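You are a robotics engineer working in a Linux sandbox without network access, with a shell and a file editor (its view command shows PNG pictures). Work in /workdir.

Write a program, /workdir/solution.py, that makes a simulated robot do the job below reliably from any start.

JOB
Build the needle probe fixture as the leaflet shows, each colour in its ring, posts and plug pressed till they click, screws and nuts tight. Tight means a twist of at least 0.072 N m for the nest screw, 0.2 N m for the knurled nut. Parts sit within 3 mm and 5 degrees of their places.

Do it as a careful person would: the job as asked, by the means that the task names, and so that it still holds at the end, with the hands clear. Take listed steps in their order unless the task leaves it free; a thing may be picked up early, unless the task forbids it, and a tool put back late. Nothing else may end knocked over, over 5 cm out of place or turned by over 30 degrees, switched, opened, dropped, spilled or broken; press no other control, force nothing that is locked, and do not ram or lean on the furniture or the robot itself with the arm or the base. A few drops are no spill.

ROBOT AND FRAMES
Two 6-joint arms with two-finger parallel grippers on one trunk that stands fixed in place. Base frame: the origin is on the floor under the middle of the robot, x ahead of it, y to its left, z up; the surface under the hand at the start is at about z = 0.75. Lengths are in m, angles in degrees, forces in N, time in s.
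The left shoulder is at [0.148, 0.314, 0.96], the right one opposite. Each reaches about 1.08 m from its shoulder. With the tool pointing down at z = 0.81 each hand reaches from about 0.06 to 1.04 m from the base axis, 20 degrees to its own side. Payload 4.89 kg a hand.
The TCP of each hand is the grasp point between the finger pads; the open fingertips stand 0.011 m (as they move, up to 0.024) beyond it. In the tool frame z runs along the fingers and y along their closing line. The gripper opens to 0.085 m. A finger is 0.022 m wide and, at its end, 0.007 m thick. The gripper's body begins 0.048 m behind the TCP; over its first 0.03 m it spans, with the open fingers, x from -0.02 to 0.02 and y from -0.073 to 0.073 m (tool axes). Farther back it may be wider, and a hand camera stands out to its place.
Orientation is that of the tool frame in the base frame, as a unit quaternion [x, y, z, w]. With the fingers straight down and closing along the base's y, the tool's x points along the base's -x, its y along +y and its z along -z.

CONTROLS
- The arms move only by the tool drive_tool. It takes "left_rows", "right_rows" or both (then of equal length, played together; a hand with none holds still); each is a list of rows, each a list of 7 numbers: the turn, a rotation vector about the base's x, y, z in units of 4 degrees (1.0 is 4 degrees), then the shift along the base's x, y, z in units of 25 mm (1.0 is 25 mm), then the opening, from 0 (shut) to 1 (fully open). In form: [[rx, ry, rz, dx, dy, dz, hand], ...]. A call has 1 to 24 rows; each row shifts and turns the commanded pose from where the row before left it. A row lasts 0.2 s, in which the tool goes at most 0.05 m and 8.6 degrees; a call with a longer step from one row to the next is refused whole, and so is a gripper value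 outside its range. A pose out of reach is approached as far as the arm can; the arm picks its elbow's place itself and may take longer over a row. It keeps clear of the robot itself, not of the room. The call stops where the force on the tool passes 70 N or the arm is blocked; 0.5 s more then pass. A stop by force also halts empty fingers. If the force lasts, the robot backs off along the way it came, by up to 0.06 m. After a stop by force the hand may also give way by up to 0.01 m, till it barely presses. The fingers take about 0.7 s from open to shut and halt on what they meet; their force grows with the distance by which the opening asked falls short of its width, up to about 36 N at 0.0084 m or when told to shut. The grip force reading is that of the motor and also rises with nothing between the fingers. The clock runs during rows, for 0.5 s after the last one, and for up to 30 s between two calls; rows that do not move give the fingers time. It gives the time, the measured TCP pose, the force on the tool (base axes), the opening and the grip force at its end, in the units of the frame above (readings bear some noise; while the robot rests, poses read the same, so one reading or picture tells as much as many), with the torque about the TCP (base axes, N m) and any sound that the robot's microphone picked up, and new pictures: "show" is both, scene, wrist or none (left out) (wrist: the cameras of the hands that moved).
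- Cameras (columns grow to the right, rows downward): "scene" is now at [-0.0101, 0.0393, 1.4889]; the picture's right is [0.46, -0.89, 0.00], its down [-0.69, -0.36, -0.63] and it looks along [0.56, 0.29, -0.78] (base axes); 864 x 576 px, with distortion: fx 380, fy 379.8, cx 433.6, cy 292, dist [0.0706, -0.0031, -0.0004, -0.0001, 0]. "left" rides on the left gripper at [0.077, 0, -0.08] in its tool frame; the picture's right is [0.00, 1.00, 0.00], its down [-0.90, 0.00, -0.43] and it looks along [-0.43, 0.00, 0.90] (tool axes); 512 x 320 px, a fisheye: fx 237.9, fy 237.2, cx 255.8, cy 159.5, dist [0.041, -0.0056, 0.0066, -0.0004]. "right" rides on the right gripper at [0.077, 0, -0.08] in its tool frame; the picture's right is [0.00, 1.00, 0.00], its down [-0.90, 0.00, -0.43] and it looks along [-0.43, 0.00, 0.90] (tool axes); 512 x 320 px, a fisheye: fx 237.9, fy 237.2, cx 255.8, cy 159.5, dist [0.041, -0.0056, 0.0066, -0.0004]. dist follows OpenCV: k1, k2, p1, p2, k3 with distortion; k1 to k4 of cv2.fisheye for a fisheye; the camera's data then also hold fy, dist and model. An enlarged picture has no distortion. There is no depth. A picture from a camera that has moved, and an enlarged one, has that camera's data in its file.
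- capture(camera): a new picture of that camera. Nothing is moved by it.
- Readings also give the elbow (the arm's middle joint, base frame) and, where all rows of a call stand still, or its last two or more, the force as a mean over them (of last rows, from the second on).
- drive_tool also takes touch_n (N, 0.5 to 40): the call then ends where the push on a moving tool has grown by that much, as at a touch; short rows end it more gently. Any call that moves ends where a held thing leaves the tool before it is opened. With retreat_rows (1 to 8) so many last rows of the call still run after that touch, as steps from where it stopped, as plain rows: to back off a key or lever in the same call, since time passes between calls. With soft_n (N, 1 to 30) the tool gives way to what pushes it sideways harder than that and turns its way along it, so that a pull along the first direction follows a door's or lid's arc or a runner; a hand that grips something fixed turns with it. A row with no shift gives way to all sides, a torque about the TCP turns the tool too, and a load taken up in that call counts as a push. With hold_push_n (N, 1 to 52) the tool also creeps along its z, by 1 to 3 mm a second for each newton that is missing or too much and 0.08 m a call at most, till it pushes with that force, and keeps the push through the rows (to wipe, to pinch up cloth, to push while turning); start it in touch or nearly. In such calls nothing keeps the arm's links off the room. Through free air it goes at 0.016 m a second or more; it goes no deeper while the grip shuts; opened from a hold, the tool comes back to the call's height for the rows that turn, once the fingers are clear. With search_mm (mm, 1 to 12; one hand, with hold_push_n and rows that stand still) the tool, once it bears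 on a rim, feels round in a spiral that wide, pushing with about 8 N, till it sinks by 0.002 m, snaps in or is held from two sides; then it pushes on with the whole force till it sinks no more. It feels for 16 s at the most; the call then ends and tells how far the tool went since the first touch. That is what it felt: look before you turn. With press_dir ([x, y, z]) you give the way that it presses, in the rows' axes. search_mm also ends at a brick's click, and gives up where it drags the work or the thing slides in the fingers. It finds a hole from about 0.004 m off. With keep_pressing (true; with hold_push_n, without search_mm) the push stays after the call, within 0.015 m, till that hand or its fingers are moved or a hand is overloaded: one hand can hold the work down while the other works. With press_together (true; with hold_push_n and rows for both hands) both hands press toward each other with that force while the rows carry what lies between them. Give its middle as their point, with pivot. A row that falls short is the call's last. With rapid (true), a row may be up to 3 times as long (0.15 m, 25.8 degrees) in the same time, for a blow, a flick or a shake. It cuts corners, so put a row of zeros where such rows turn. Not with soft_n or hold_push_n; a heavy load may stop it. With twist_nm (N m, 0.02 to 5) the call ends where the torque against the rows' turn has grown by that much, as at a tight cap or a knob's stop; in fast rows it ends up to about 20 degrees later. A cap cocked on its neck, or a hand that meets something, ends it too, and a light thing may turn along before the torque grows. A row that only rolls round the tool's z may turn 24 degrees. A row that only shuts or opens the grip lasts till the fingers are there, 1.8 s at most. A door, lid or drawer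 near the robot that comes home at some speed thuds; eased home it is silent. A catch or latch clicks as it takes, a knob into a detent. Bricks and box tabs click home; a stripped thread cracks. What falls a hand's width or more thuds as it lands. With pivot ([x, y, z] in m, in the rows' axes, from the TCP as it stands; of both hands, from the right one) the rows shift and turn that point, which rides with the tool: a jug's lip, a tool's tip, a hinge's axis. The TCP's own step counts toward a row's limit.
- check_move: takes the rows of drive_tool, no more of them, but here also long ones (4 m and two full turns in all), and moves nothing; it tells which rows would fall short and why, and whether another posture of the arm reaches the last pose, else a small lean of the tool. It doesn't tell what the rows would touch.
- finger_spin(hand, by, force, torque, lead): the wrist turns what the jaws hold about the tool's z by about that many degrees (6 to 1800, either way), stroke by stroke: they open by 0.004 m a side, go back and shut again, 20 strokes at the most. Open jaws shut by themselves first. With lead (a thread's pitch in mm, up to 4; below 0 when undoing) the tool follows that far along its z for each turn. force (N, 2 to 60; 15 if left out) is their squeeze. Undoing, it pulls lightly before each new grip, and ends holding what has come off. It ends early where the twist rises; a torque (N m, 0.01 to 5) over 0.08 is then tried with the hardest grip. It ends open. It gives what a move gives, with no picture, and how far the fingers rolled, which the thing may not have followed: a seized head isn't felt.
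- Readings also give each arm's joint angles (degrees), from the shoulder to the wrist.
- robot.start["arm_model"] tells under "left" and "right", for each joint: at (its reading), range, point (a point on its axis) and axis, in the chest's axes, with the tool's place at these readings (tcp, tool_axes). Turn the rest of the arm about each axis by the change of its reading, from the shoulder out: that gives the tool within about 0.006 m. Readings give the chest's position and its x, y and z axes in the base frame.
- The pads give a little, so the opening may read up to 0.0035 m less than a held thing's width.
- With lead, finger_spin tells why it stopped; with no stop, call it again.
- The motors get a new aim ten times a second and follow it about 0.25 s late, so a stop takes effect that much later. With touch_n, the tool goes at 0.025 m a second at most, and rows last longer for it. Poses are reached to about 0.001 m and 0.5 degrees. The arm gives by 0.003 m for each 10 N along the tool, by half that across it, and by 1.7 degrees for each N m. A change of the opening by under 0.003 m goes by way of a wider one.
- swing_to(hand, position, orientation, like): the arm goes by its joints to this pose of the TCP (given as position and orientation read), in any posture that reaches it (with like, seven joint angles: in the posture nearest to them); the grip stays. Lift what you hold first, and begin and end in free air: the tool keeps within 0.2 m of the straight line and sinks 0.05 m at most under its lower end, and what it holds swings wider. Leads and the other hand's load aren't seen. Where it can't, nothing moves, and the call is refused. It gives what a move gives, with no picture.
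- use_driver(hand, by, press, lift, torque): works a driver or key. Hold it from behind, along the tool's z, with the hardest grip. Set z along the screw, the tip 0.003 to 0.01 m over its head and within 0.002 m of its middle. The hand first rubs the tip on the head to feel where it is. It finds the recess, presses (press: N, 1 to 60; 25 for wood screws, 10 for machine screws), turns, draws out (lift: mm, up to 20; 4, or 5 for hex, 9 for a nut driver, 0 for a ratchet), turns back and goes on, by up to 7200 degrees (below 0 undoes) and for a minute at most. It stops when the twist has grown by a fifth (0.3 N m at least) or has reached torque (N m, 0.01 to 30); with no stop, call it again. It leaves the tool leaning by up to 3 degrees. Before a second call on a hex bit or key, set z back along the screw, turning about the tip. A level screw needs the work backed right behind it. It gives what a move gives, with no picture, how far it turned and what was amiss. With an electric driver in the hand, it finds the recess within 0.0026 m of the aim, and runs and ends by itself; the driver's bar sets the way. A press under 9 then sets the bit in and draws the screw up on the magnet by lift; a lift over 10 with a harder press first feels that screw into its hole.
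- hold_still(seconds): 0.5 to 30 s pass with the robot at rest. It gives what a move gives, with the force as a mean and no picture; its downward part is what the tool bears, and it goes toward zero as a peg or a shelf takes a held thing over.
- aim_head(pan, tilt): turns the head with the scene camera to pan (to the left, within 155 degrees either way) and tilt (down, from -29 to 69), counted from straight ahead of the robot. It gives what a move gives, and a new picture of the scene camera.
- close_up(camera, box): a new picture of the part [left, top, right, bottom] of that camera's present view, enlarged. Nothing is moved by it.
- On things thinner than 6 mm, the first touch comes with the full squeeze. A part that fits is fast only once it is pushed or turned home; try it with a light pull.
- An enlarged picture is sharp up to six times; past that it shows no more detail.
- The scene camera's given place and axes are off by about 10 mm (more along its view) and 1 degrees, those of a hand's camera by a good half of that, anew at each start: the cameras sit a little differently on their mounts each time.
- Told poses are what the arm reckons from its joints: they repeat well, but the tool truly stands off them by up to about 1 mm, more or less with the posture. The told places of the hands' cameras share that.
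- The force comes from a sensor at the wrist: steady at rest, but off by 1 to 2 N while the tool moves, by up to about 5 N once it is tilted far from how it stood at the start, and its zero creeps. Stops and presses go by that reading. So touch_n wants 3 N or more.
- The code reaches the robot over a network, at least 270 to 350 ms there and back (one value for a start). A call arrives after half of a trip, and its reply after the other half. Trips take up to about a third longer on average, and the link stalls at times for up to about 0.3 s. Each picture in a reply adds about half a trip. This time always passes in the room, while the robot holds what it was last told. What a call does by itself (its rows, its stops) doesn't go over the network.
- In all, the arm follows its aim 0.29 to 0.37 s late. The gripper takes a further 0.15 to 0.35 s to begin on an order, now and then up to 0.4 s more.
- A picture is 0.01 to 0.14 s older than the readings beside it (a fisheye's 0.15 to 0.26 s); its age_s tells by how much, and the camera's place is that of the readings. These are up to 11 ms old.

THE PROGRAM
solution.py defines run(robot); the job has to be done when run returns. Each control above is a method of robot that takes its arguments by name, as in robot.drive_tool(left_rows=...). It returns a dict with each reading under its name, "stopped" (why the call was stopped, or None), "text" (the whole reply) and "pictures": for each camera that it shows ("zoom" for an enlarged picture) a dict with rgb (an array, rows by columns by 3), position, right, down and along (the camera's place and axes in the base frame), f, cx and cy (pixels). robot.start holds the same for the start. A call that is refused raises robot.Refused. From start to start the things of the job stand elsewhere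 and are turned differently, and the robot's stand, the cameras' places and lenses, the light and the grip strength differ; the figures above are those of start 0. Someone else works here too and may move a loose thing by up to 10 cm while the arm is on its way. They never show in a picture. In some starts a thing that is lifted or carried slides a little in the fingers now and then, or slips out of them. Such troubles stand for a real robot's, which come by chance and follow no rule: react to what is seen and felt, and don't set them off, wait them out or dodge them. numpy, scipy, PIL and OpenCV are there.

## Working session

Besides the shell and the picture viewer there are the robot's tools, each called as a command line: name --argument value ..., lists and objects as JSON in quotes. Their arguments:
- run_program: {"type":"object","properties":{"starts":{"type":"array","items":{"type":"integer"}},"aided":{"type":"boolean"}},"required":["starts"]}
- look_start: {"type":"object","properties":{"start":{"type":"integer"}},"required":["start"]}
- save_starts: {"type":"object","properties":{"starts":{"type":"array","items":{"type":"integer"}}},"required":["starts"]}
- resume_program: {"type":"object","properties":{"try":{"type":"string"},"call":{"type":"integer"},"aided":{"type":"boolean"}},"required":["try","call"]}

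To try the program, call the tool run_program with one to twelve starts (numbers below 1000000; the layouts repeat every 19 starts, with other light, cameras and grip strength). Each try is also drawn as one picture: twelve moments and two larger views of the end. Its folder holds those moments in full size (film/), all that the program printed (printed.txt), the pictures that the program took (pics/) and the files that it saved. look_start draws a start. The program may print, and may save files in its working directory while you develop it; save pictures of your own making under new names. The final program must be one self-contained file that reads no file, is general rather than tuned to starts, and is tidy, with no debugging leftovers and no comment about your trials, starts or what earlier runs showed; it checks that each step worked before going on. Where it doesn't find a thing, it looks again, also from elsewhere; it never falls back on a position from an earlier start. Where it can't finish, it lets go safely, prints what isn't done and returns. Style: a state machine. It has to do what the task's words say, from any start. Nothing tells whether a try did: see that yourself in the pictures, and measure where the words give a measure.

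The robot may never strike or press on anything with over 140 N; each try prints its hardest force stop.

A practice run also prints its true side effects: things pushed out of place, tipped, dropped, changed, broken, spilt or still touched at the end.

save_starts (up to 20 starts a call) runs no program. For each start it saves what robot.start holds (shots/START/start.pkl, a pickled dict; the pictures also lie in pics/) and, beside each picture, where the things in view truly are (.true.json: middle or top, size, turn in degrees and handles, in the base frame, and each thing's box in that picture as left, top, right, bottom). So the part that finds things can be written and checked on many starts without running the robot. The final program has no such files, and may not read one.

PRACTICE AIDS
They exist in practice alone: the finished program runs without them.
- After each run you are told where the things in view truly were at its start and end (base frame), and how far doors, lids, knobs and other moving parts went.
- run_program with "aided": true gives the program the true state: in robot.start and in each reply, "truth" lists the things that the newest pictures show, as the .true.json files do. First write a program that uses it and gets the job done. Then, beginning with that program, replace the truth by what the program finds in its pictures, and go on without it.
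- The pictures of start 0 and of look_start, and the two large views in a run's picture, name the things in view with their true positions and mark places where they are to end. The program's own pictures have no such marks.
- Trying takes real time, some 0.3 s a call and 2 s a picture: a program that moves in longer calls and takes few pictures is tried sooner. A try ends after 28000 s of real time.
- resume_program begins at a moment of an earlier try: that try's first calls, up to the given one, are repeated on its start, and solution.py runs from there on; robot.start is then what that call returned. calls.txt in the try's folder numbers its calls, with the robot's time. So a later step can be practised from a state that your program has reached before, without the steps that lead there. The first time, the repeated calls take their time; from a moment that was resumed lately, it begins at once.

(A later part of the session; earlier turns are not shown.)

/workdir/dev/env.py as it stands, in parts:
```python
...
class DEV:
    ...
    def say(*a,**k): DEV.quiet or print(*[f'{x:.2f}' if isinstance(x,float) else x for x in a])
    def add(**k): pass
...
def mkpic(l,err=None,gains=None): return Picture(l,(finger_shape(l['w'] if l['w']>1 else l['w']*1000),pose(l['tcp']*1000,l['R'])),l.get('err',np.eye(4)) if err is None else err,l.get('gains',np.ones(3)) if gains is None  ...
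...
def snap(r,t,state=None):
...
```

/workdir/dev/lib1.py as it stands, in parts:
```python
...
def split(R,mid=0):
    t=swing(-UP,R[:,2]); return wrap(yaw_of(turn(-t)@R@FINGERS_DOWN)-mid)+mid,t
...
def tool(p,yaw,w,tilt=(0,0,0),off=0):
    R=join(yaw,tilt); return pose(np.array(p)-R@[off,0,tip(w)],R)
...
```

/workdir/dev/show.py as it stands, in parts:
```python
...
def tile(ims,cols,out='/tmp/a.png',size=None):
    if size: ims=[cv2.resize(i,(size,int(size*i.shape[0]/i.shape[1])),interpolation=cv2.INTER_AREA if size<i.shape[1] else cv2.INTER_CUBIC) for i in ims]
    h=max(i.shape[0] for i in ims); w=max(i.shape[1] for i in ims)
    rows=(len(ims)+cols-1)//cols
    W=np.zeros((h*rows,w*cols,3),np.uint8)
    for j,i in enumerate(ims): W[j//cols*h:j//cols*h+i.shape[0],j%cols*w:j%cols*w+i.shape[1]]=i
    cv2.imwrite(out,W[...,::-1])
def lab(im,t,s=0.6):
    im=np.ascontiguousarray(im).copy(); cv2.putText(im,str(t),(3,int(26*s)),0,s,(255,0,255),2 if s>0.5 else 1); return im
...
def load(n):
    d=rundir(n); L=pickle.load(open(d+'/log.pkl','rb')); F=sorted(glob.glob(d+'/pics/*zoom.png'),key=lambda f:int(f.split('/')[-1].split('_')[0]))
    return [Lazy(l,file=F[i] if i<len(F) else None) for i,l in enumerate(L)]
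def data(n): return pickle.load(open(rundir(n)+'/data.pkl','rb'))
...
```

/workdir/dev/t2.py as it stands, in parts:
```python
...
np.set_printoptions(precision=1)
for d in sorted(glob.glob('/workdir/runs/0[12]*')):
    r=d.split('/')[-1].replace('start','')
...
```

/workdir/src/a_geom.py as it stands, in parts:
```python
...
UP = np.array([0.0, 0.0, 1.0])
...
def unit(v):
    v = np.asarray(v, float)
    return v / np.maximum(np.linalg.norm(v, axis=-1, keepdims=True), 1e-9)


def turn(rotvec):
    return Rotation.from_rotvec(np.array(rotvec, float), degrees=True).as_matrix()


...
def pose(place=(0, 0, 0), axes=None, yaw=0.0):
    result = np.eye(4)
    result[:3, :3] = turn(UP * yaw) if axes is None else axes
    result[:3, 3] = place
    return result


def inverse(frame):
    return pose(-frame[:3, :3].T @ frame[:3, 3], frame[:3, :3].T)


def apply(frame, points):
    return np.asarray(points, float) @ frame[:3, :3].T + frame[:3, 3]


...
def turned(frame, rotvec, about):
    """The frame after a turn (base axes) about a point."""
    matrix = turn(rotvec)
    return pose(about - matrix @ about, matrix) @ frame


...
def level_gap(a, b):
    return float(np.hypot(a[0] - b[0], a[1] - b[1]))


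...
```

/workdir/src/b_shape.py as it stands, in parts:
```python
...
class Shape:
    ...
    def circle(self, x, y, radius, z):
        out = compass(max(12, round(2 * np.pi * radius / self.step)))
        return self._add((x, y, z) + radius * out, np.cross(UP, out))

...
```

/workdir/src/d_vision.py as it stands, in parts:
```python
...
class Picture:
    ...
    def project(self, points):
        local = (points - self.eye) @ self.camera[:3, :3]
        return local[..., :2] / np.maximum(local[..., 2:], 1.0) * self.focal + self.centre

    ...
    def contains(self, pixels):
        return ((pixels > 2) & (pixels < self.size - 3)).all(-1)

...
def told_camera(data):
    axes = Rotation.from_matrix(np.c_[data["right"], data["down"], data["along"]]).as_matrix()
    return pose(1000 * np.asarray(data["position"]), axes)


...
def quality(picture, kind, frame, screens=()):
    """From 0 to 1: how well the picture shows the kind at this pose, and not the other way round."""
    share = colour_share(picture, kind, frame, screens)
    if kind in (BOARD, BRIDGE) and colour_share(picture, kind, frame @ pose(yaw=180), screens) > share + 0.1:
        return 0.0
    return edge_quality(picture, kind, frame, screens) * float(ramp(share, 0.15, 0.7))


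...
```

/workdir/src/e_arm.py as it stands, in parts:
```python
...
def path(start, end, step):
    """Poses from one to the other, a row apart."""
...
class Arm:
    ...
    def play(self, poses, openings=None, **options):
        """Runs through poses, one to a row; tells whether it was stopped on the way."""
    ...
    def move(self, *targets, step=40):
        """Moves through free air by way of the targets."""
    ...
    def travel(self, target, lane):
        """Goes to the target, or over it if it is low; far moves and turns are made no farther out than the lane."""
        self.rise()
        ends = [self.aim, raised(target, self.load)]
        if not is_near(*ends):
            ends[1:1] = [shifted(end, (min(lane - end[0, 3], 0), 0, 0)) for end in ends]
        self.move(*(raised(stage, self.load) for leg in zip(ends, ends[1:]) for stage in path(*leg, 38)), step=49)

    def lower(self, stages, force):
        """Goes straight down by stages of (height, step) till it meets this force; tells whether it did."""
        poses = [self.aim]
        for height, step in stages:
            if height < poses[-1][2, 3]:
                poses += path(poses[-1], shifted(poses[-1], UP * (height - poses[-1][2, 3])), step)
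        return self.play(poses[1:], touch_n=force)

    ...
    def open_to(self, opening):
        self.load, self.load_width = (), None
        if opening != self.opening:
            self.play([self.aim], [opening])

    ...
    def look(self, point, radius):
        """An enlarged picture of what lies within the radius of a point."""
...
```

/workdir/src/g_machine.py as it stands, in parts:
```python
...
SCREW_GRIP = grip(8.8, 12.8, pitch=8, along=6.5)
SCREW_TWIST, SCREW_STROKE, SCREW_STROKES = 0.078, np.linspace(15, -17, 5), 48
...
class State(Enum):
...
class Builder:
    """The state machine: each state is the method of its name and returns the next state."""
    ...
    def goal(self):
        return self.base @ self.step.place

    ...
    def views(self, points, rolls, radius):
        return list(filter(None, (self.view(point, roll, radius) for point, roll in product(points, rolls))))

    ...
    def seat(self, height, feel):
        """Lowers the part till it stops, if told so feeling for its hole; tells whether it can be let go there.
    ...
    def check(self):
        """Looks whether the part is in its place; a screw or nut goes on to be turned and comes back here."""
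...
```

View /tmp/a.png

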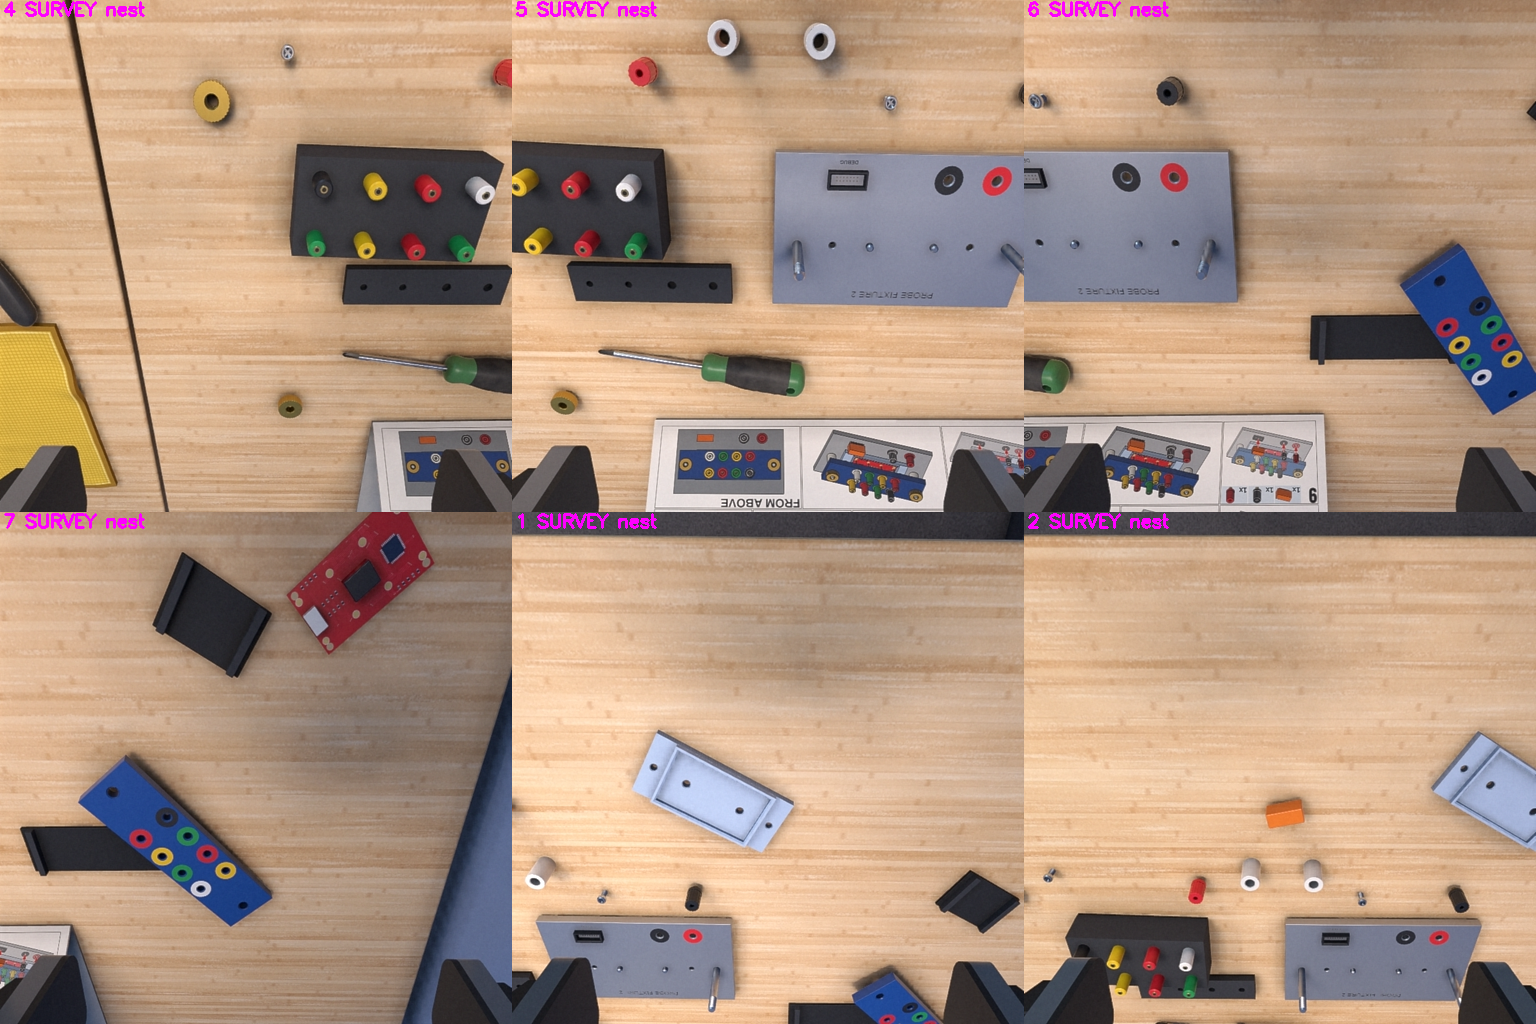

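```bash
cd /workdir/dev; cat build.py resume.py devlib.py x0.py x1.py | cut -c1-260; ls ../runs/026_start304; grep -h "nest screw" ../runs/026_start30*/*.txt | grep -v trace | cut -c1-300 | head
```

```text
"""build.py [final] [extra dev files...]"""
import sys,glob,re
src=''.join(open(f).read() for f in sorted(glob.glob('/workdir/src/[a-z]_*.py')))
a=sys.argv[1:]
if a and a[0]=='final': src=''.join(l for l in src.splitlines(True) if not l.rstrip().endswith('#dev')).rstrip()+'\n'
else: src+='\n'+open('/workdir/dev/devlib.py').read()+''.join('\n'+open(f'/workdir/dev/{f}').read() for f in a)
compile(src,'solution.py','exec'); open('/workdir/solution.py','w').write(src); print(len(src.splitlines()),'lines')
"""resume.py RUNDIR TIME [STATE] : writes dev/_res.py (add to build.py) and prints the call number"""
import sys,pickle,base64
r=f'/workdir/runs/{sys.argv[1]}'; t=float(sys.argv[2])
sn=[s for s in pickle.load(open(r+'/data.pkl','rb'))['snaps'] if len(sys.argv)<4 or s[1]==sys.argv[3]]
s=min(sn,key=lambda s:abs(s[0]-t))
calls=[l.split() for l in open(r+'/calls.txt')]
c=min(calls,key=lambda c:abs(float(c[1])-s[0])); i=calls.index(c)
while i+1<len(calls) and calls[i+1][3]=="close_up" and s[1] not in ("CHECK",): i+=1; c=calls[i]
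print(s[:3],'call',c)
open('/workdir/dev/_res.py','w').write(f"BLOB={base64.b64encode(s[3])!r}\ndef _run(robot):\n    b=restore(robot,BLOB); b.build(); b.finish()\n")
import pickle, zlib, base64, time, traceback
class Dev:
    def __init__(s): s.log=[]; s.tag=''; s.t=0; s.t0=time.time(); s.c0=time.process_time(); s.f=open('trace.txt','w'); s.n=0; s.truth=None; s.data={}; s.notes=[]
    def say(s,*a,loud=False):
        with np.printoptions(suppress=True,precision=1,linewidth=200):
            line=f"{s.t:.0f} "+' '.join(f'{x:.2f}' if isinstance(x,float) else str(x) for x in a)
        s.f.write(line+'\n'); s.f.flush()
        if loud: s.notes.append(line)
    def reply(s,arm,r):
        s.t=r['time_s']; s.n+=1
        extra=[l for l in r['text'].split('\n') if l and not l.startswith(('left_','right_','chest','head','time_s','left joints','right joints','stops so far'))] if s.n>1 else ''
        y,l=heading(arm.tool)
        s.say('     .',arm.tool[:3,3],f"y{y:.0f} l{np.linalg.norm(l):.0f} w{arm.width:.1f} g{r['left_grasp_force']} F{r['left_contact_force']} M{r['left_moment']}",' '.join(extra).replace('(left hand)','').replace('the force on the tool changed by as much as w
    def picture(s,arm,r):
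        p=r['pictures']['zoom']; s.truth=r.get('truth')
        s.log.append(dict(p,rgb=None,tcp=arm.tool[:3,3]/1000,R=arm.tool[:3,:3],w=arm.width,tag=s.tag,truth=s.truth,err=arm.mount_error,gains=arm.gains,t=s.t,
                          things=[(t.kind.name,t.pose,t.loose) for t in s.bench.things] if hasattr(s,'bench') else []))
        s.say('   pic',len(s.log)-1,s.tag)
    def snap(s,b,state):
        ts=b.bench.things; ix=lambda t: ts.index(t) if t in ts else None
        d=dict(t=s.t,state=state.name,things=[(t.kind.name,t.pose,t.loose) for t in ts],thing=ix(b.thing),fitted={n:ix(t) for n,t in b.fitted.items()},
               plan=b.plan and (b.plan[0],tuple(b.plan[1]),*b.plan[2:]),
               b={k:v for k,v in vars(b).items() if k not in('robot','arm','bench','pictures','thing','fitted','plan','grip')},grip=b.grip and tuple(b.grip),seen={k.name:list(v) for k,v in b.bench.trails.items()},
               bench={k:v for k,v in vars(b.bench).items() if k not in('things','trails')},
               arm={k:v for k,v in vars(b.arm).items() if k not in('robot','lens')},lens=dict(b.arm.lens,rgb=np.zeros((320,512,0))))
        s.data.setdefault('snaps',[]).append((s.t,state.name,b.number,zlib.compress(pickle.dumps(d))))
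    def add(s,**k): s.log[-1].update(k)
    def spoil(s,b,t): return t
    def dump(s):
        pickle.dump(s.log,open('log.pkl','wb')); pickle.dump(s.data,open('data.pkl','wb'))
        open('notes.txt','w').write('\n'.join(s.notes)+'\n'); print(f'sim {s.t:.0f} real {time.time()-s.t0:.0f} cpu {time.process_time()-s.c0:.0f}')
DEV=Dev()
def off(a,b):
    "pose a relative to b: shift (base axes) and rotvec"
    return np.r_[a[:3,3]-b[:3,3],rotvec_of(a[:3,:3]@b[:3,:3].T)]
KINDS={k.name:k for k in [BASE,BLOCK,RACK,NEST,BOARD,BRIDGE,SCREW,SLEEVE,NUT,PLUG,*POSTS.values(),*PROBES.values()]}
def restore(robot,blob):
    d=pickle.loads(zlib.decompress(base64.b64decode(blob)))
    class R: start=dict(robot.start,pictures={'left':d['lens']})
    b=Builder(R); b.robot=b.arm.robot=robot
    vars(b).update(d['b']); vars(b.bench).update(d['bench']); vars(b.arm).update(d['arm'])
    ts=b.bench.things=[Thing(KINDS[n],p) for n,p,_ in d['things']]
    for t,x in zip(ts,d['things']): t.loose=x[2]
    b.thing=None if d['thing'] is None else ts[d['thing']]; b.fitted={n:ts[i] for n,i in d['fitted'].items()}
    b.plan=d['plan'] and Plan(d['plan'][0],Grip(*d['plan'][1]),*d['plan'][2:])
    b.grip=d['grip'] and Grip(*d['grip']); b.bench.trails=defaultdict(list,{KINDS[k]:v if isinstance(v,list) else [v] for k,v in d['seen'].items()})
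    DEV.first=State[d['state']]
    return b
_run=run
def run(robot):
    try: _run(robot)
    except BaseException: DEV.say(traceback.format_exc()[-500:],loud=True)
    finally: DEV.dump()
_choose=Builder.choose
Builder.choose=lambda b: State.END if UNTIL in b.fitted else _choose(b)
UNTIL=3
def _run(robot):
    arm,base=mkarm(robot)
    goal=base@STEPS[1].place; axis=goal[:3,3]
    def ang():
        arm.look(axis+UP*15,10)
        return int([t['yaw'] for t in DEV.truth if 'screw' in t['name']][0])
    loose=12
    arm.open_to(loose); arm.move(shifted(arm.aim,UP*10),step=5)
    hold=goal@pose(yaw=180)@grip(8.8,12.3,pitch=8,along=6).tool
    arm.move(shifted(hold,UP*10)); arm.lower([(hold[2,3]-2,0.7)],4); h=arm.tool[2,3]-hold[2,3]
    DEV.say('touch',h,loud=True)
    st=[turned(shifted(hold,UP*(h+.2)),UP*a,axis) for a in np.linspace(16,-16,5)]
    def stroke(tw,shut=True):
        arm.play([arm.aim,*path(arm.aim,st[0],5)],[loose]*8)
        if shut: arm.open_to(0)
        s=arm.play(st[1:],twist_nm=tw)
        return f"{tw}:{'S' if s else '-'}{ang() if shut else ''}"
    DEV.say('air',*[stroke(tw,False) for tw in (.02,.02,.02,.03,.03,.03,.04,.04)],loud=True)
    DEV.say('run',*[stroke(tw) for tw in (.03,.04,.04,.04,.05,.06,.07,.07,.08,.08,.09,.09,.1,.1,.11,.11,.08,.08,.09,.09,.1,.1)],loud=True)
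    arm.open_to(loose); arm.rise()
calls.txt
data.pkl
film
film.png
log.pkl
notes.txt
pics
printed.txt
solution.py
trace.txt
```

```bash
cd /workdir/dev
cat > x2.py <<'E'
def _ts(self):
    arm, loose = self.arm, SCREW_GRIP.width + 3.6
    axis=self.goal[:3,3]
    def ang():
        arm.look(axis+UP*15,10)
        t=min((t for t in DEV.truth if 'screw' in t['name']),key=lambda t:level_gap(1000*np.array(t.get('middle',t.get('top'))),axis))
        return t['yaw']
    hold = self.goal @ pose(yaw=180) @ SCREW_GRIP.tool
    arm.opening = loose
    arm.travel(hold, self.lane)
    arm.lower([(hold[2, 3] + 10, 10), (hold[2, 3] - 3, 0.8)], 4)
    hold[2, 3] = min(arm.tool[2, 3], hold[2, 3]) + 0.1
    st = [turned(hold, UP * angle, axis) for angle in SCREW_STROKE]
    back, shut = st[::-1], [0] * len(st)
    def many(n):
        arm.open_to(loose); arm.move(st[0])
        arm.play((st + back) * n, (shut + [loose] * len(back)) * n)
        return f'x{n}:{ang()}'
    def stroke(tw):
        arm.open_to(loose); arm.move(st[0]); arm.open_to(0)
        s=arm.play(path(arm.aim, st[-1], 10), twist_nm=tw)
        return s,f"{tw}{'S' if s else '-'}:{ang()}"
    def slow(tw):
        arm.open_to(loose); arm.move(st[1]); m0=self.robot.hold_still(seconds=1)['left_moment'][2]; arm.open_to(0)
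        s=arm.play([turned(arm.aim,-UP*a,axis) for a in np.linspace(1,24,24)], twist_nm=tw)
        m=self.robot.hold_still(seconds=.5)['left_moment'][2]
        return s,f"{tw}{'S' if s else '-'}:{ang()}({m-m0:.2f})"
    arm.look(axis+UP*15,10); DEV.say([t for t in DEV.truth if 'screw' in t['name']],loud=True)
    o=[ang(),many(1),many(1),many(10),many(10),many(8)]
    for i in range(25):
        s,t=stroke(.035); o.append(t)
        if s: break
    DEV.say(*o,loud=True)
    DEV.say('slow',*[slow(tw)[1] for tw in (.03,.04,.05,.06,.07,.08,.09,.1,.12,.14)],loud=True)
    DEV.say('fast',*[stroke(tw)[1] for tw in (.06,.07,.078,.078,.09,.1,.12)],loud=True)
    DEV.say('many',*[many(n) for n in (1,1,2,4,8)],loud=True)
    arm.open_to(loose); arm.move(st[0]); DEV.snap(self,State.TURN_SCREW)
    return State.END
Builder.turn_screw=_ts
E
python3 - <<'E'
from env import *
for l in load('22_86'):
    t=[t for t in (l['truth'] or []) if 'screw' in t['name']]
    if t: print(t[0]); break
E
python3 build.py x2.py
```

```text
{'name': 'nest screw', 'centre': [0.543, 0.263, 0.758], 'size': [0.009, 0.009, 0.016], 'yaw': -20.0, 'tilt': 0, 'foot_top_z': [0.75, 0.766]}
2040 lines
```

```bash
cd /workdir/dev; sed -i "s/t.get('middle',t.get('top'))/t['centre']/" x2.py; python3 build.py x2.py
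```

```text
2040 lines
```

run_program --starts '[306,225,304]' --aided true

```text
start 306: the program ran to its end; ended at 622 s after 244 calls; force stops 0; side effects: none; picture: runs/027_start306/film.png
truly, at the start (base frame, m): board nest middle [0.564, 0.444, 0.756], turned -119.0 degrees; target board middle [0.659, 0.811, 0.758], turned 131.0 degrees; probe bridge middle [0.872, 0.675, 0.766], turned 38.0 degrees; red needle probe middle [0.767, 0.108, 0.783], turned -92.0 degrees; yellow needle probe middle [0.724, 0.074, 0.783], turned -92.0 degrees; green needle probe middle [0.764, 0.036, 0.783], turned -92.0 degrees; white needle probe middle [0.726, 0.146, 0.783], turned -92.0 degrees; black needle probe middle [0.722, 0.038, 0.783], turned -92.0 degrees; green needle probe middle [0.768, 0.144, 0.783], turned -92.0 degrees; red needle probe middle [0.725, 0.11, 0.783], turned -92.0 degrees; yellow needle probe middle [0.766, 0.072, 0.783], turned -92.0 degrees; spacer sleeve middle [0.643, 0.212, 0.765], turned -111.0 degrees; spacer sleeve middle [0.644, 0.272, 0.765], turned 74.0 degrees; nest screw middle [0.65, 0.013, 0.758], turned 50.0 degrees; knurled nut middle [0.961, 0.027, 0.757], turned -123.0 degrees; knurled nut middle [0.677, -0.038, 0.757], turned -128.0 degrees
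truly, at the end (base frame, m): board nest middle [0.78, 0.349, 0.769], turned -90.0 degrees; target board middle [0.659, 0.811, 0.758], turned 131.0 degrees; probe bridge middle [0.872, 0.675, 0.766], turned 38.0 degrees; red needle probe middle [0.767, 0.108, 0.783], turned -92.0 degrees; yellow needle probe middle [0.724, 0.074, 0.783], turned -92.0 degrees; green needle probe middle [0.764, 0.036, 0.783], turned -92.0 degrees; white needle probe middle [0.726, 0.146, 0.783], turned -92.0 degrees; black needle probe middle [0.722, 0.038, 0.783], turned -92.0 degrees; green needle probe middle [0.768, 0.144, 0.783], turned -92.0 degrees; red needle probe middle [0.725, 0.11, 0.783], turned -92.0 degrees; yellow needle probe middle [0.766, 0.072, 0.783], turned -92.0 degrees; spacer sleeve middle [0.643, 0.212, 0.765], turned -111.0 degrees; spacer sleeve middle [0.644, 0.272, 0.765], turned 74.0 degrees; nest screw middle [0.78, 0.406, 0.767], turned 122.0 degrees; knurled nut middle [0.961, 0.027, 0.757], turned -123.0 degrees; knurled nut middle [0.677, -0.038, 0.757], turned -128.0 degrees
Not done: screw, screw, board, sleeve, sleeve, bridge, nut, nut, black probe, green probe, red probe, yellow probe, red probe, yellow probe, green probe, white probe, plug, black post, red post
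sim 622 real 1218 cpu 47

start 225: the program ran to its end; ended at 757 s after 324 calls; force stops 0; side effects: none; picture: runs/027_start225/film.png
truly, at the start (base frame, m): board nest middle [0.52, 0.274, 0.756], turned 115.0 degrees; target board middle [0.473, 0.672, 0.764], turned -176.0 degrees; probe bridge middle [0.504, 0.525, 0.756], turned 6.0 degrees; red needle probe middle [0.651, 0.158, 0.783], turned -90.0 degrees; yellow needle probe middle [0.609, 0.122, 0.783], turned -90.0 degrees; green needle probe middle [0.651, 0.086, 0.783], turned -90.0 degrees; white needle probe middle [0.609, 0.194, 0.783], turned -90.0 degrees; black needle probe middle [0.609, 0.086, 0.783], turned -90.0 degrees; green needle probe middle [0.651, 0.194, 0.783], turned -90.0 degrees; red needle probe middle [0.609, 0.158, 0.783], turned -90.0 degrees; yellow needle probe middle [0.651, 0.122, 0.783], turned -90.0 degrees; spacer sleeve middle [0.795, 0.531, 0.765], turned -87.0 degrees; spacer sleeve middle [0.82, 0.406, 0.765], turned 56.0 degrees; nest screw middle [0.621, -0.032, 0.758], turned 66.0 degrees; knurled nut middle [0.89, 0.027, 0.757], turned 84.0 degrees; knurled nut middle [0.51, 0.13, 0.757], turned 130.0 degrees
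truly, at the end (base frame, m): board nest middle [0.679, 0.35, 0.769], turned 90.0 degrees; target board middle [0.473, 0.672, 0.764], turned -176.0 degrees; probe bridge middle [0.504, 0.525, 0.756], turned 6.0 degrees; red needle probe middle [0.651, 0.158, 0.783], turned -90.0 degrees; yellow needle probe middle [0.609, 0.122, 0.783], turned -90.0 degrees; green needle probe middle [0.651, 0.086, 0.783], turned -90.0 degrees; white needle probe middle [0.609, 0.194, 0.783], turned -90.0 degrees; black needle probe middle [0.609, 0.086, 0.783], turned -90.0 degrees; green needle probe middle [0.651, 0.194, 0.783], turned -90.0 degrees; red needle probe middle [0.609, 0.158, 0.783], turned -90.0 degrees; yellow needle probe middle [0.651, 0.122, 0.783], turned -90.0 degrees; spacer sleeve middle [0.795, 0.531, 0.765], turned -87.0 degrees; spacer sleeve middle [0.82, 0.406, 0.765], turned 56.0 degrees; nest screw middle [0.679, 0.406, 0.767], turned 131.0 degrees; knurled nut middle [0.89, 0.027, 0.757], turned 84.0 degrees; knurled nut middle [0.51, 0.13, 0.757], turned 130.0 degrees
Not done: screw, screw, board, sleeve, sleeve, bridge, nut, nut, black probe, green probe, red probe, yellow probe, red probe, yellow probe, green probe, white probe, plug, black post, red post
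sim 757 real 1383 cpu 53

start 304: the program ran to its end; ended at 640 s after 252 calls; force stops 0; side effects: none; picture: runs/027_start304/film.png
truly, at the start (base frame, m): board nest middle [0.639, 0.542, 0.756], turned -82.0 degrees; target board middle [0.82, 0.54, 0.758], turned -95.0 degrees; probe bridge middle [0.45, 0.455, 0.756], turned 24.0 degrees; red needle probe middle [0.587, 0.154, 0.783], turned -81.0 degrees; yellow needle probe middle [0.551, 0.112, 0.783], turned -81.0 degrees; green needle probe middle [0.598, 0.083, 0.783], turned -81.0 degrees; white needle probe middle [0.54, 0.183, 0.783], turned -81.0 degrees; black needle probe middle [0.557, 0.076, 0.783], turned -81.0 degrees; green needle probe middle [0.581, 0.19, 0.783], turned -81.0 degrees; red needle probe middle [0.546, 0.148, 0.783], turned -81.0 degrees; yellow needle probe middle [0.593, 0.119, 0.783], turned -81.0 degrees; spacer sleeve middle [0.569, 0.269, 0.765], turned 104.0 degrees; spacer sleeve middle [0.458, 0.565, 0.765], turned 163.0 degrees; nest screw middle [0.668, 0.056, 0.758], turned 69.0 degrees; knurled nut middle [0.489, 0.279, 0.757], turned 3.0 degrees; knurled nut middle [0.783, 0.0, 0.757], turned 26.0 degrees
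truly, at the end (base frame, m): board nest middle [0.679, 0.35, 0.769], turned 90.0 degrees; target board middle [0.82, 0.54, 0.758], turned -95.0 degrees; probe bridge middle [0.45, 0.455, 0.756], turned 24.0 degrees; red needle probe middle [0.587, 0.154, 0.783], turned -81.0 degrees; yellow needle probe middle [0.551, 0.112, 0.783], turned -81.0 degrees; green needle probe middle [0.598, 0.083, 0.783], turned -81.0 degrees; white needle probe middle [0.54, 0.183, 0.783], turned -81.0 degrees; black needle probe middle [0.557, 0.076, 0.783], turned -81.0 degrees; green needle probe middle [0.581, 0.19, 0.783], turned -81.0 degrees; red needle probe middle [0.546, 0.148, 0.783], turned -81.0 degrees; yellow needle probe middle [0.593, 0.119, 0.783], turned -81.0 degrees; spacer sleeve middle [0.569, 0.269, 0.765], turned 104.0 degrees; spacer sleeve middle [0.458, 0.565, 0.765], turned 163.0 degrees; nest screw middle [0.679, 0.406, 0.767], turned 103.0 degrees; nest screw middle [0.691, -0.033, 0.753], turned -12.0 degrees; knurled nut middle [0.489, 0.279, 0.757], turned 3.0 degrees
Not done: screw, screw, board, sleeve, sleeve, bridge, nut, nut, black probe, green probe, red probe, yellow probe, red probe, yellow probe, green probe, white probe, plug, black post, red post
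sim 640 real 1156 cpu 49
```

```bash
cd /workdir/dev; tail -n 5 ../runs/027_*/notes.txt | cut -c1-700
```

```text
==> ../runs/027_start225/notes.txt <==
182 [{'name': 'nest screw', 'centre': [0.68, 0.406, 0.77], 'size': [0.009, 0.009, 0.016], 'yaw': 156.0, 'tilt': 0, 'foot_top_z': [0.762, 0.778]}]
470 156.00 x1:125.0 x1:92.0 x10:145.0 x10:-158.0 x8:-44.0 0.035-:-76.0 0.035-:-108.0 0.035-:-139.0 0.035-:-170.0 0.035-:158.0 0.035-:128.0 0.035-:97.0 0.035-:65.0 0.035-:34.0 0.035-:4.0 0.035-:-28.0 0.035-:-60.0 0.035-:-91.0 0.035-:-123.0 0.035-:-155.0 0.035-:173.0 0.035-:143.0 0.035-:142.0 0.035-:142.0 0.035-:141.0 0.035S:141.0
620 slow 0.03S:140.0(0.03) 0.04-:139.0(0.01) 0.05-:139.0(-0.03) 0.06-:138.0(-0.03) 0.07-:137.0(0.01) 0.08-:136.0(-0.03) 0.09-:136.0(0.03) 0.1-:135.0(0.01) 0.12-:135.0(0.00) 0.14-:134.0(0.01)
679 fast 0.06-:134.0 0.07-:134.0 0.078-:134.0 0.078-:134.0 0.09-:134.0 0.1-:133.0 0.12-:133.0
749 many x1:133.0 x1:133.0 x2:132.0 x4:132.0 x8:131.0

==> ../runs/027_start304/notes.txt <==
203 [{'name': 'nest screw', 'centre': [0.68, 0.406, 0.77], 'size': [0.009, 0.009, 0.016], 'yaw': 136.0, 'tilt': 0, 'foot_top_z': [0.762, 0.778]}, {'name': 'nest screw', 'centre': [0.691, -0.033, 0.753], 'size': [0.009, 0.009, 0.016], 'yaw': -12.0, 'tilt': 78, 'foot_top_z': [0.746, 0.761]}]
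359 136.00 x1:106.0 x1:76.0 x10:124.0 x10:176.0 x8:-72.0 0.035-:-104.0 0.035-:-135.0 0.035-:-168.0 0.035-:161.0 0.035S:135.0
509 slow 0.03-:110.0(0.00) 0.04S:102.0(-0.02) 0.05-:78.0(0.03) 0.06-:52.0(0.02) 0.07-:28.0(0.01) 0.08-:7.0(-0.03) 0.09-:-17.0(-0.01) 0.1-:-42.0(0.02) 0.12-:-67.0(0.00) 0.14-:-89.0(-0.03)
564 fast 0.06S:-91.0 0.07S:-111.0 0.078-:-141.0 0.078S:-164.0 0.09S:165.0 0.1-:134.0 0.12S:113.0
632 many x1:110.0 x1:110.0 x2:108.0 x4:106.0 x8:103.0

==> ../runs/027_start306/notes.txt <==
178 [{'name': 'nest screw', 'centre': [0.78, 0.406, 0.77], 'size': [0.009, 0.009, 0.016], 'yaw': 142.0, 'tilt': 0, 'foot_top_z': [0.762, 0.778]}]
331 142.00 x1:113.0 x1:84.0 x10:138.0 x10:-170.0 x8:-62.0 0.035-:-94.0 0.035-:-127.0 0.035-:-159.0 0.035-:168.0 0.035S:137.0
485 slow 0.03-:112.0(0.01) 0.04S:110.0(0.00) 0.05S:94.0(0.01) 0.06-:71.0(-0.01) 0.07-:47.0(0.01) 0.08-:22.0(0.02) 0.09-:-1.0(-0.02) 0.1-:-22.0(0.00) 0.12-:-43.0(0.03) 0.14-:-68.0(0.05)
547 fast 0.06S:-93.0 0.07-:-125.0 0.078-:-158.0 0.078-:170.0 0.09-:137.0 0.1-:132.0 0.12-:131.0
615 many x1:128.0 x1:127.0 x2:126.0 x4:125.0 x8:122.0
```

```bash
cd /workdir/dev
cp -r ../src ../dev/src_fingers; cat > t1.py <<'E'
from env import *
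ims=[]; seen=set()
for d in sorted(glob.glob('/workdir/runs/0[12]*'))[::-1]:
    r=d.split('/')[-1].replace('start',''); lay=int(r.split('_')[1])%19
    if lay in seen: continue
    try: L=load(r); D=data(r); D['base']; assert L[5]['tag'].startswith('SURVEY')
    except Exception: continue
    seen.add(lay)
    X,Y=np.meshgrid(np.arange(-40,340,.8),np.arange(240,40,-.8))
    P=apply(D['base'],np.stack([X,Y,0*X+10],-1))
    out=np.zeros((*X.shape,3),np.uint8)
    for i in (4,6,5):
        p=mkpic(L[i],D['err']); u=p.project(P).astype(np.float32); m=p.contains(u)
        out[m]=cv2.remap(p.rgb,u,None,cv2.INTER_CUBIC)[m]
    ims.append(lab(out,f"{r} L{lay} x{D['base'][0,3]:.0f}"))
tile(ims,3)
E
python3 t1.py
```

```text
(no output)
```

View /tmp/a.png

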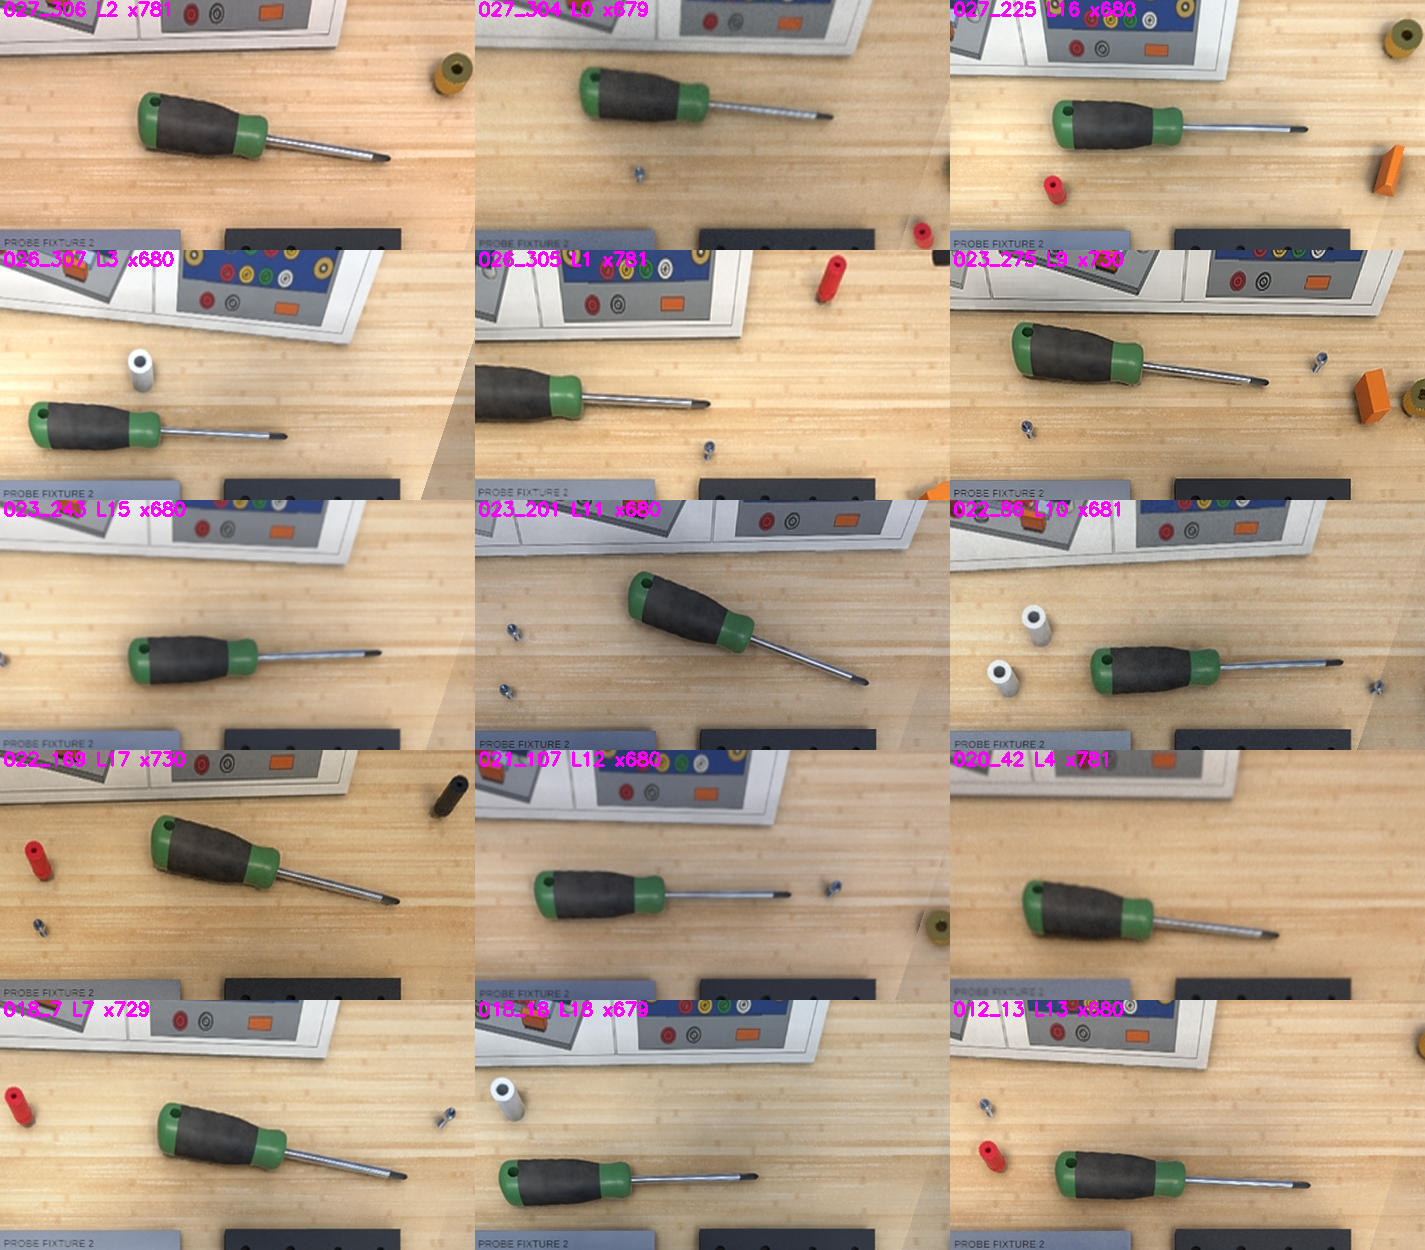

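```bash
cd /workdir/dev; python3 resume.py 026_start306 171 TURN_SCREW; cat > x3.py <<'E'
def _ts(self):
    c=apply(self.base,(170,138,17))
    self.views([c],(0,80,-80),110)
    self.views([apply(self.base,(120,141,17))],(0,),58)
    self.views([apply(self.base,(230,120,17))],(0,),50)
    self.views([apply(self.base,(200,140,60))],(60,),220)
    self.views([apply(self.base,(-140,140,60))],(-60,),220)
    return State.END
Builder.turn_screw=_ts
E
python3 build.py x3.py _res.py
```

```text
(171.4, 'TURN_SCREW', 1) call ['62', '171.8', 's', 'close_up']
2014 lines
```

resume_program --try "026_start306" --call 62 --aided true

```text
start 306: the program ran to its end; ended at 189 s after 7 calls; force stops 0; side effects: none; picture: runs/028_start306/film.png
truly, at the start (base frame, m): board nest middle [0.564, 0.444, 0.756], turned -119.0 degrees; target board middle [0.659, 0.811, 0.758], turned 131.0 degrees; probe bridge middle [0.872, 0.675, 0.766], turned 38.0 degrees; red needle probe middle [0.767, 0.108, 0.783], turned -92.0 degrees; yellow needle probe middle [0.724, 0.074, 0.783], turned -92.0 degrees; green needle probe middle [0.764, 0.036, 0.783], turned -92.0 degrees; white needle probe middle [0.726, 0.146, 0.783], turned -92.0 degrees; black needle probe middle [0.722, 0.038, 0.783], turned -92.0 degrees; green needle probe middle [0.768, 0.144, 0.783], turned -92.0 degrees; red needle probe middle [0.725, 0.11, 0.783], turned -92.0 degrees; yellow needle probe middle [0.766, 0.072, 0.783], turned -92.0 degrees; spacer sleeve middle [0.643, 0.212, 0.765], turned -111.0 degrees; spacer sleeve middle [0.644, 0.272, 0.765], turned 74.0 degrees; nest screw middle [0.65, 0.013, 0.758], turned 50.0 degrees; knurled nut middle [0.961, 0.027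, 0.757], turned -123.0 degrees; knurled nut middle [0.677, -0.038, 0.757], turned -128.0 degrees
truly, at the end (base frame, m): board nest middle [0.78, 0.35, 0.769], turned -90.0 degrees; target board middle [0.659, 0.811, 0.758], turned 131.0 degrees; probe bridge middle [0.872, 0.675, 0.766], turned 38.0 degrees; red needle probe middle [0.767, 0.108, 0.783], turned -92.0 degrees; yellow needle probe middle [0.724, 0.074, 0.783], turned -92.0 degrees; green needle probe middle [0.764, 0.036, 0.783], turned -92.0 degrees; white needle probe middle [0.726, 0.146, 0.783], turned -92.0 degrees; black needle probe middle [0.722, 0.038, 0.783], turned -92.0 degrees; green needle probe middle [0.768, 0.144, 0.783], turned -92.0 degrees; red needle probe middle [0.725, 0.11, 0.783], turned -92.0 degrees; yellow needle probe middle [0.766, 0.072, 0.783], turned -92.0 degrees; spacer sleeve middle [0.643, 0.212, 0.765], turned -111.0 degrees; spacer sleeve middle [0.644, 0.272, 0.765], turned 74.0 degrees; knurled nut middle [0.961, 0.027, 0.757], turned -123.0 degrees; knurled nut middle [0.677, -0.038, 0.757], turned -128.0 degrees; red binding post middle [0.661, 0.158, 0.765], turned 122.0 degrees
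Not done: screw, screw, board, sleeve, sleeve, bridge, nut, nut, black probe, green probe, red probe, yellow probe, red probe, yellow probe, green probe, white probe, plug, black post, red post
sim 188 real 140 cpu 0
```

```bash
cd /workdir/dev; cat ../runs/028*/notes.txt; ls ../runs/028*/pics; python3 - <<'E'
from env import *
L=load('28_306')
print(len(L),{t['name'] for l in L for t in l['truth'] or []})
tile([l['rgb'] for l in L],3)
E
```

```text
080_zoom.json
080_zoom.png
083_zoom.json
083_zoom.png
085_zoom.json
085_zoom.png
087_zoom.json
087_zoom.png
3 {'target board', 'spacer sleeve', 'yellow needle probe', 'board nest', 'nest screw', 'green needle probe', 'knurled nut', 'white needle probe', 'black needle probe', 'probe bridge', 'red needle probe'}
```

View /tmp/a.png

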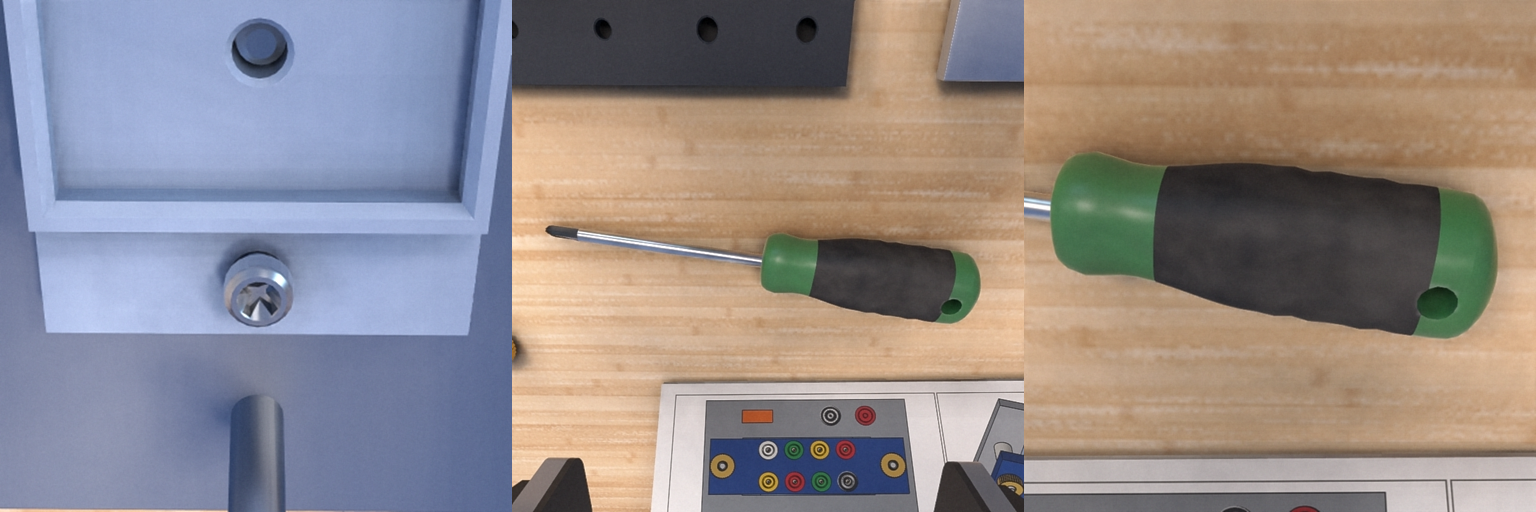

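```bash
cd /workdir/dev; cat > t1.py <<'E'
from env import *
import json
j=json.load(open('/workdir/start0/pics/000_scene.json')); j=j.get('camera',j) if 'position' not in j else j
K=np.array([[380,0,433.6],[0,379.8,292],[0,0,1]]); dist=np.array([0.0706,-0.0031,-0.0004,-0.0001,0])
C=told_camera(j)
def proj(P): return cv2.projectPoints(apply(inverse(C),P),np.zeros(3),np.zeros(3),K,dist)[0][:,0]
px=np.array([(462,78.5),(619.5,111),(437,189)])
def f(v):
    T=pose((v[0],v[1],750),turn(UP*v[2])@turn((0,v[3],0)))
    P=proj(apply(T,[(0,0,v[5]),(0,-v[4],v[5]),(0,0,0),(0,-v[4],0)]))
    d=unit(P[3]-P[1]); e=np.array([597,180])-P[1]
    return np.r_[(P[:3]-px).ravel(),d[0]*e[1]-d[1]*e[0]]
r=least_squares(f,[880,500,0,20,400,300]); print(r.x,r.fun)
L=load('28_306'); F=sorted(glob.glob('/workdir/runs/028*/pics/*.png'))
ims=[]
for l,fn in zip(L[:2],F[1:3]):
    l['file']=fn; p=mkpic(l)
    def ground(u,z):
        d=p.camera[:3,:3]@np.r_[(np.array(u)-p.centre)/p.focal,1]; return p.eye+d*(z-p.eye[2])/d[2]
    if not ims: a,b=ground((33,230),767),ground((467,290),767); print(a,b,np.linalg.norm(b-a))
    ax=unit(b-a); side=unit(np.cross(ax,p.eye-b))
    X,Y=np.meshgrid(np.arange(-5,210,1/7),np.arange(-25,25,1/7))
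    u=p.project(a+X[...,None]*ax+Y[...,None]*side).astype(np.float32)
    im=cv2.remap(p.rgb,u,None,cv2.INTER_CUBIC)
    for x in range(0,210,10):
        cv2.putText(im,str(x),((x+5)*7-8,12),0,.35,(0,0,255))
        for y in range(-20,21,5): cv2.circle(im,((x+5)*7,(y+25)*7),1,(255,0,255),-1)
    ims.append(im)
tile(ims,1)
E
python3 t1.py
```

```text
[898.38 496.85   1.22  30.84 434.71 304.97] [-0.24  1.09  2.37 -0.09  0.01  0.01 -2.54]
[892.51  80.21 767.  ] [920.03 281.91 767.  ] 203.5705073497403
```

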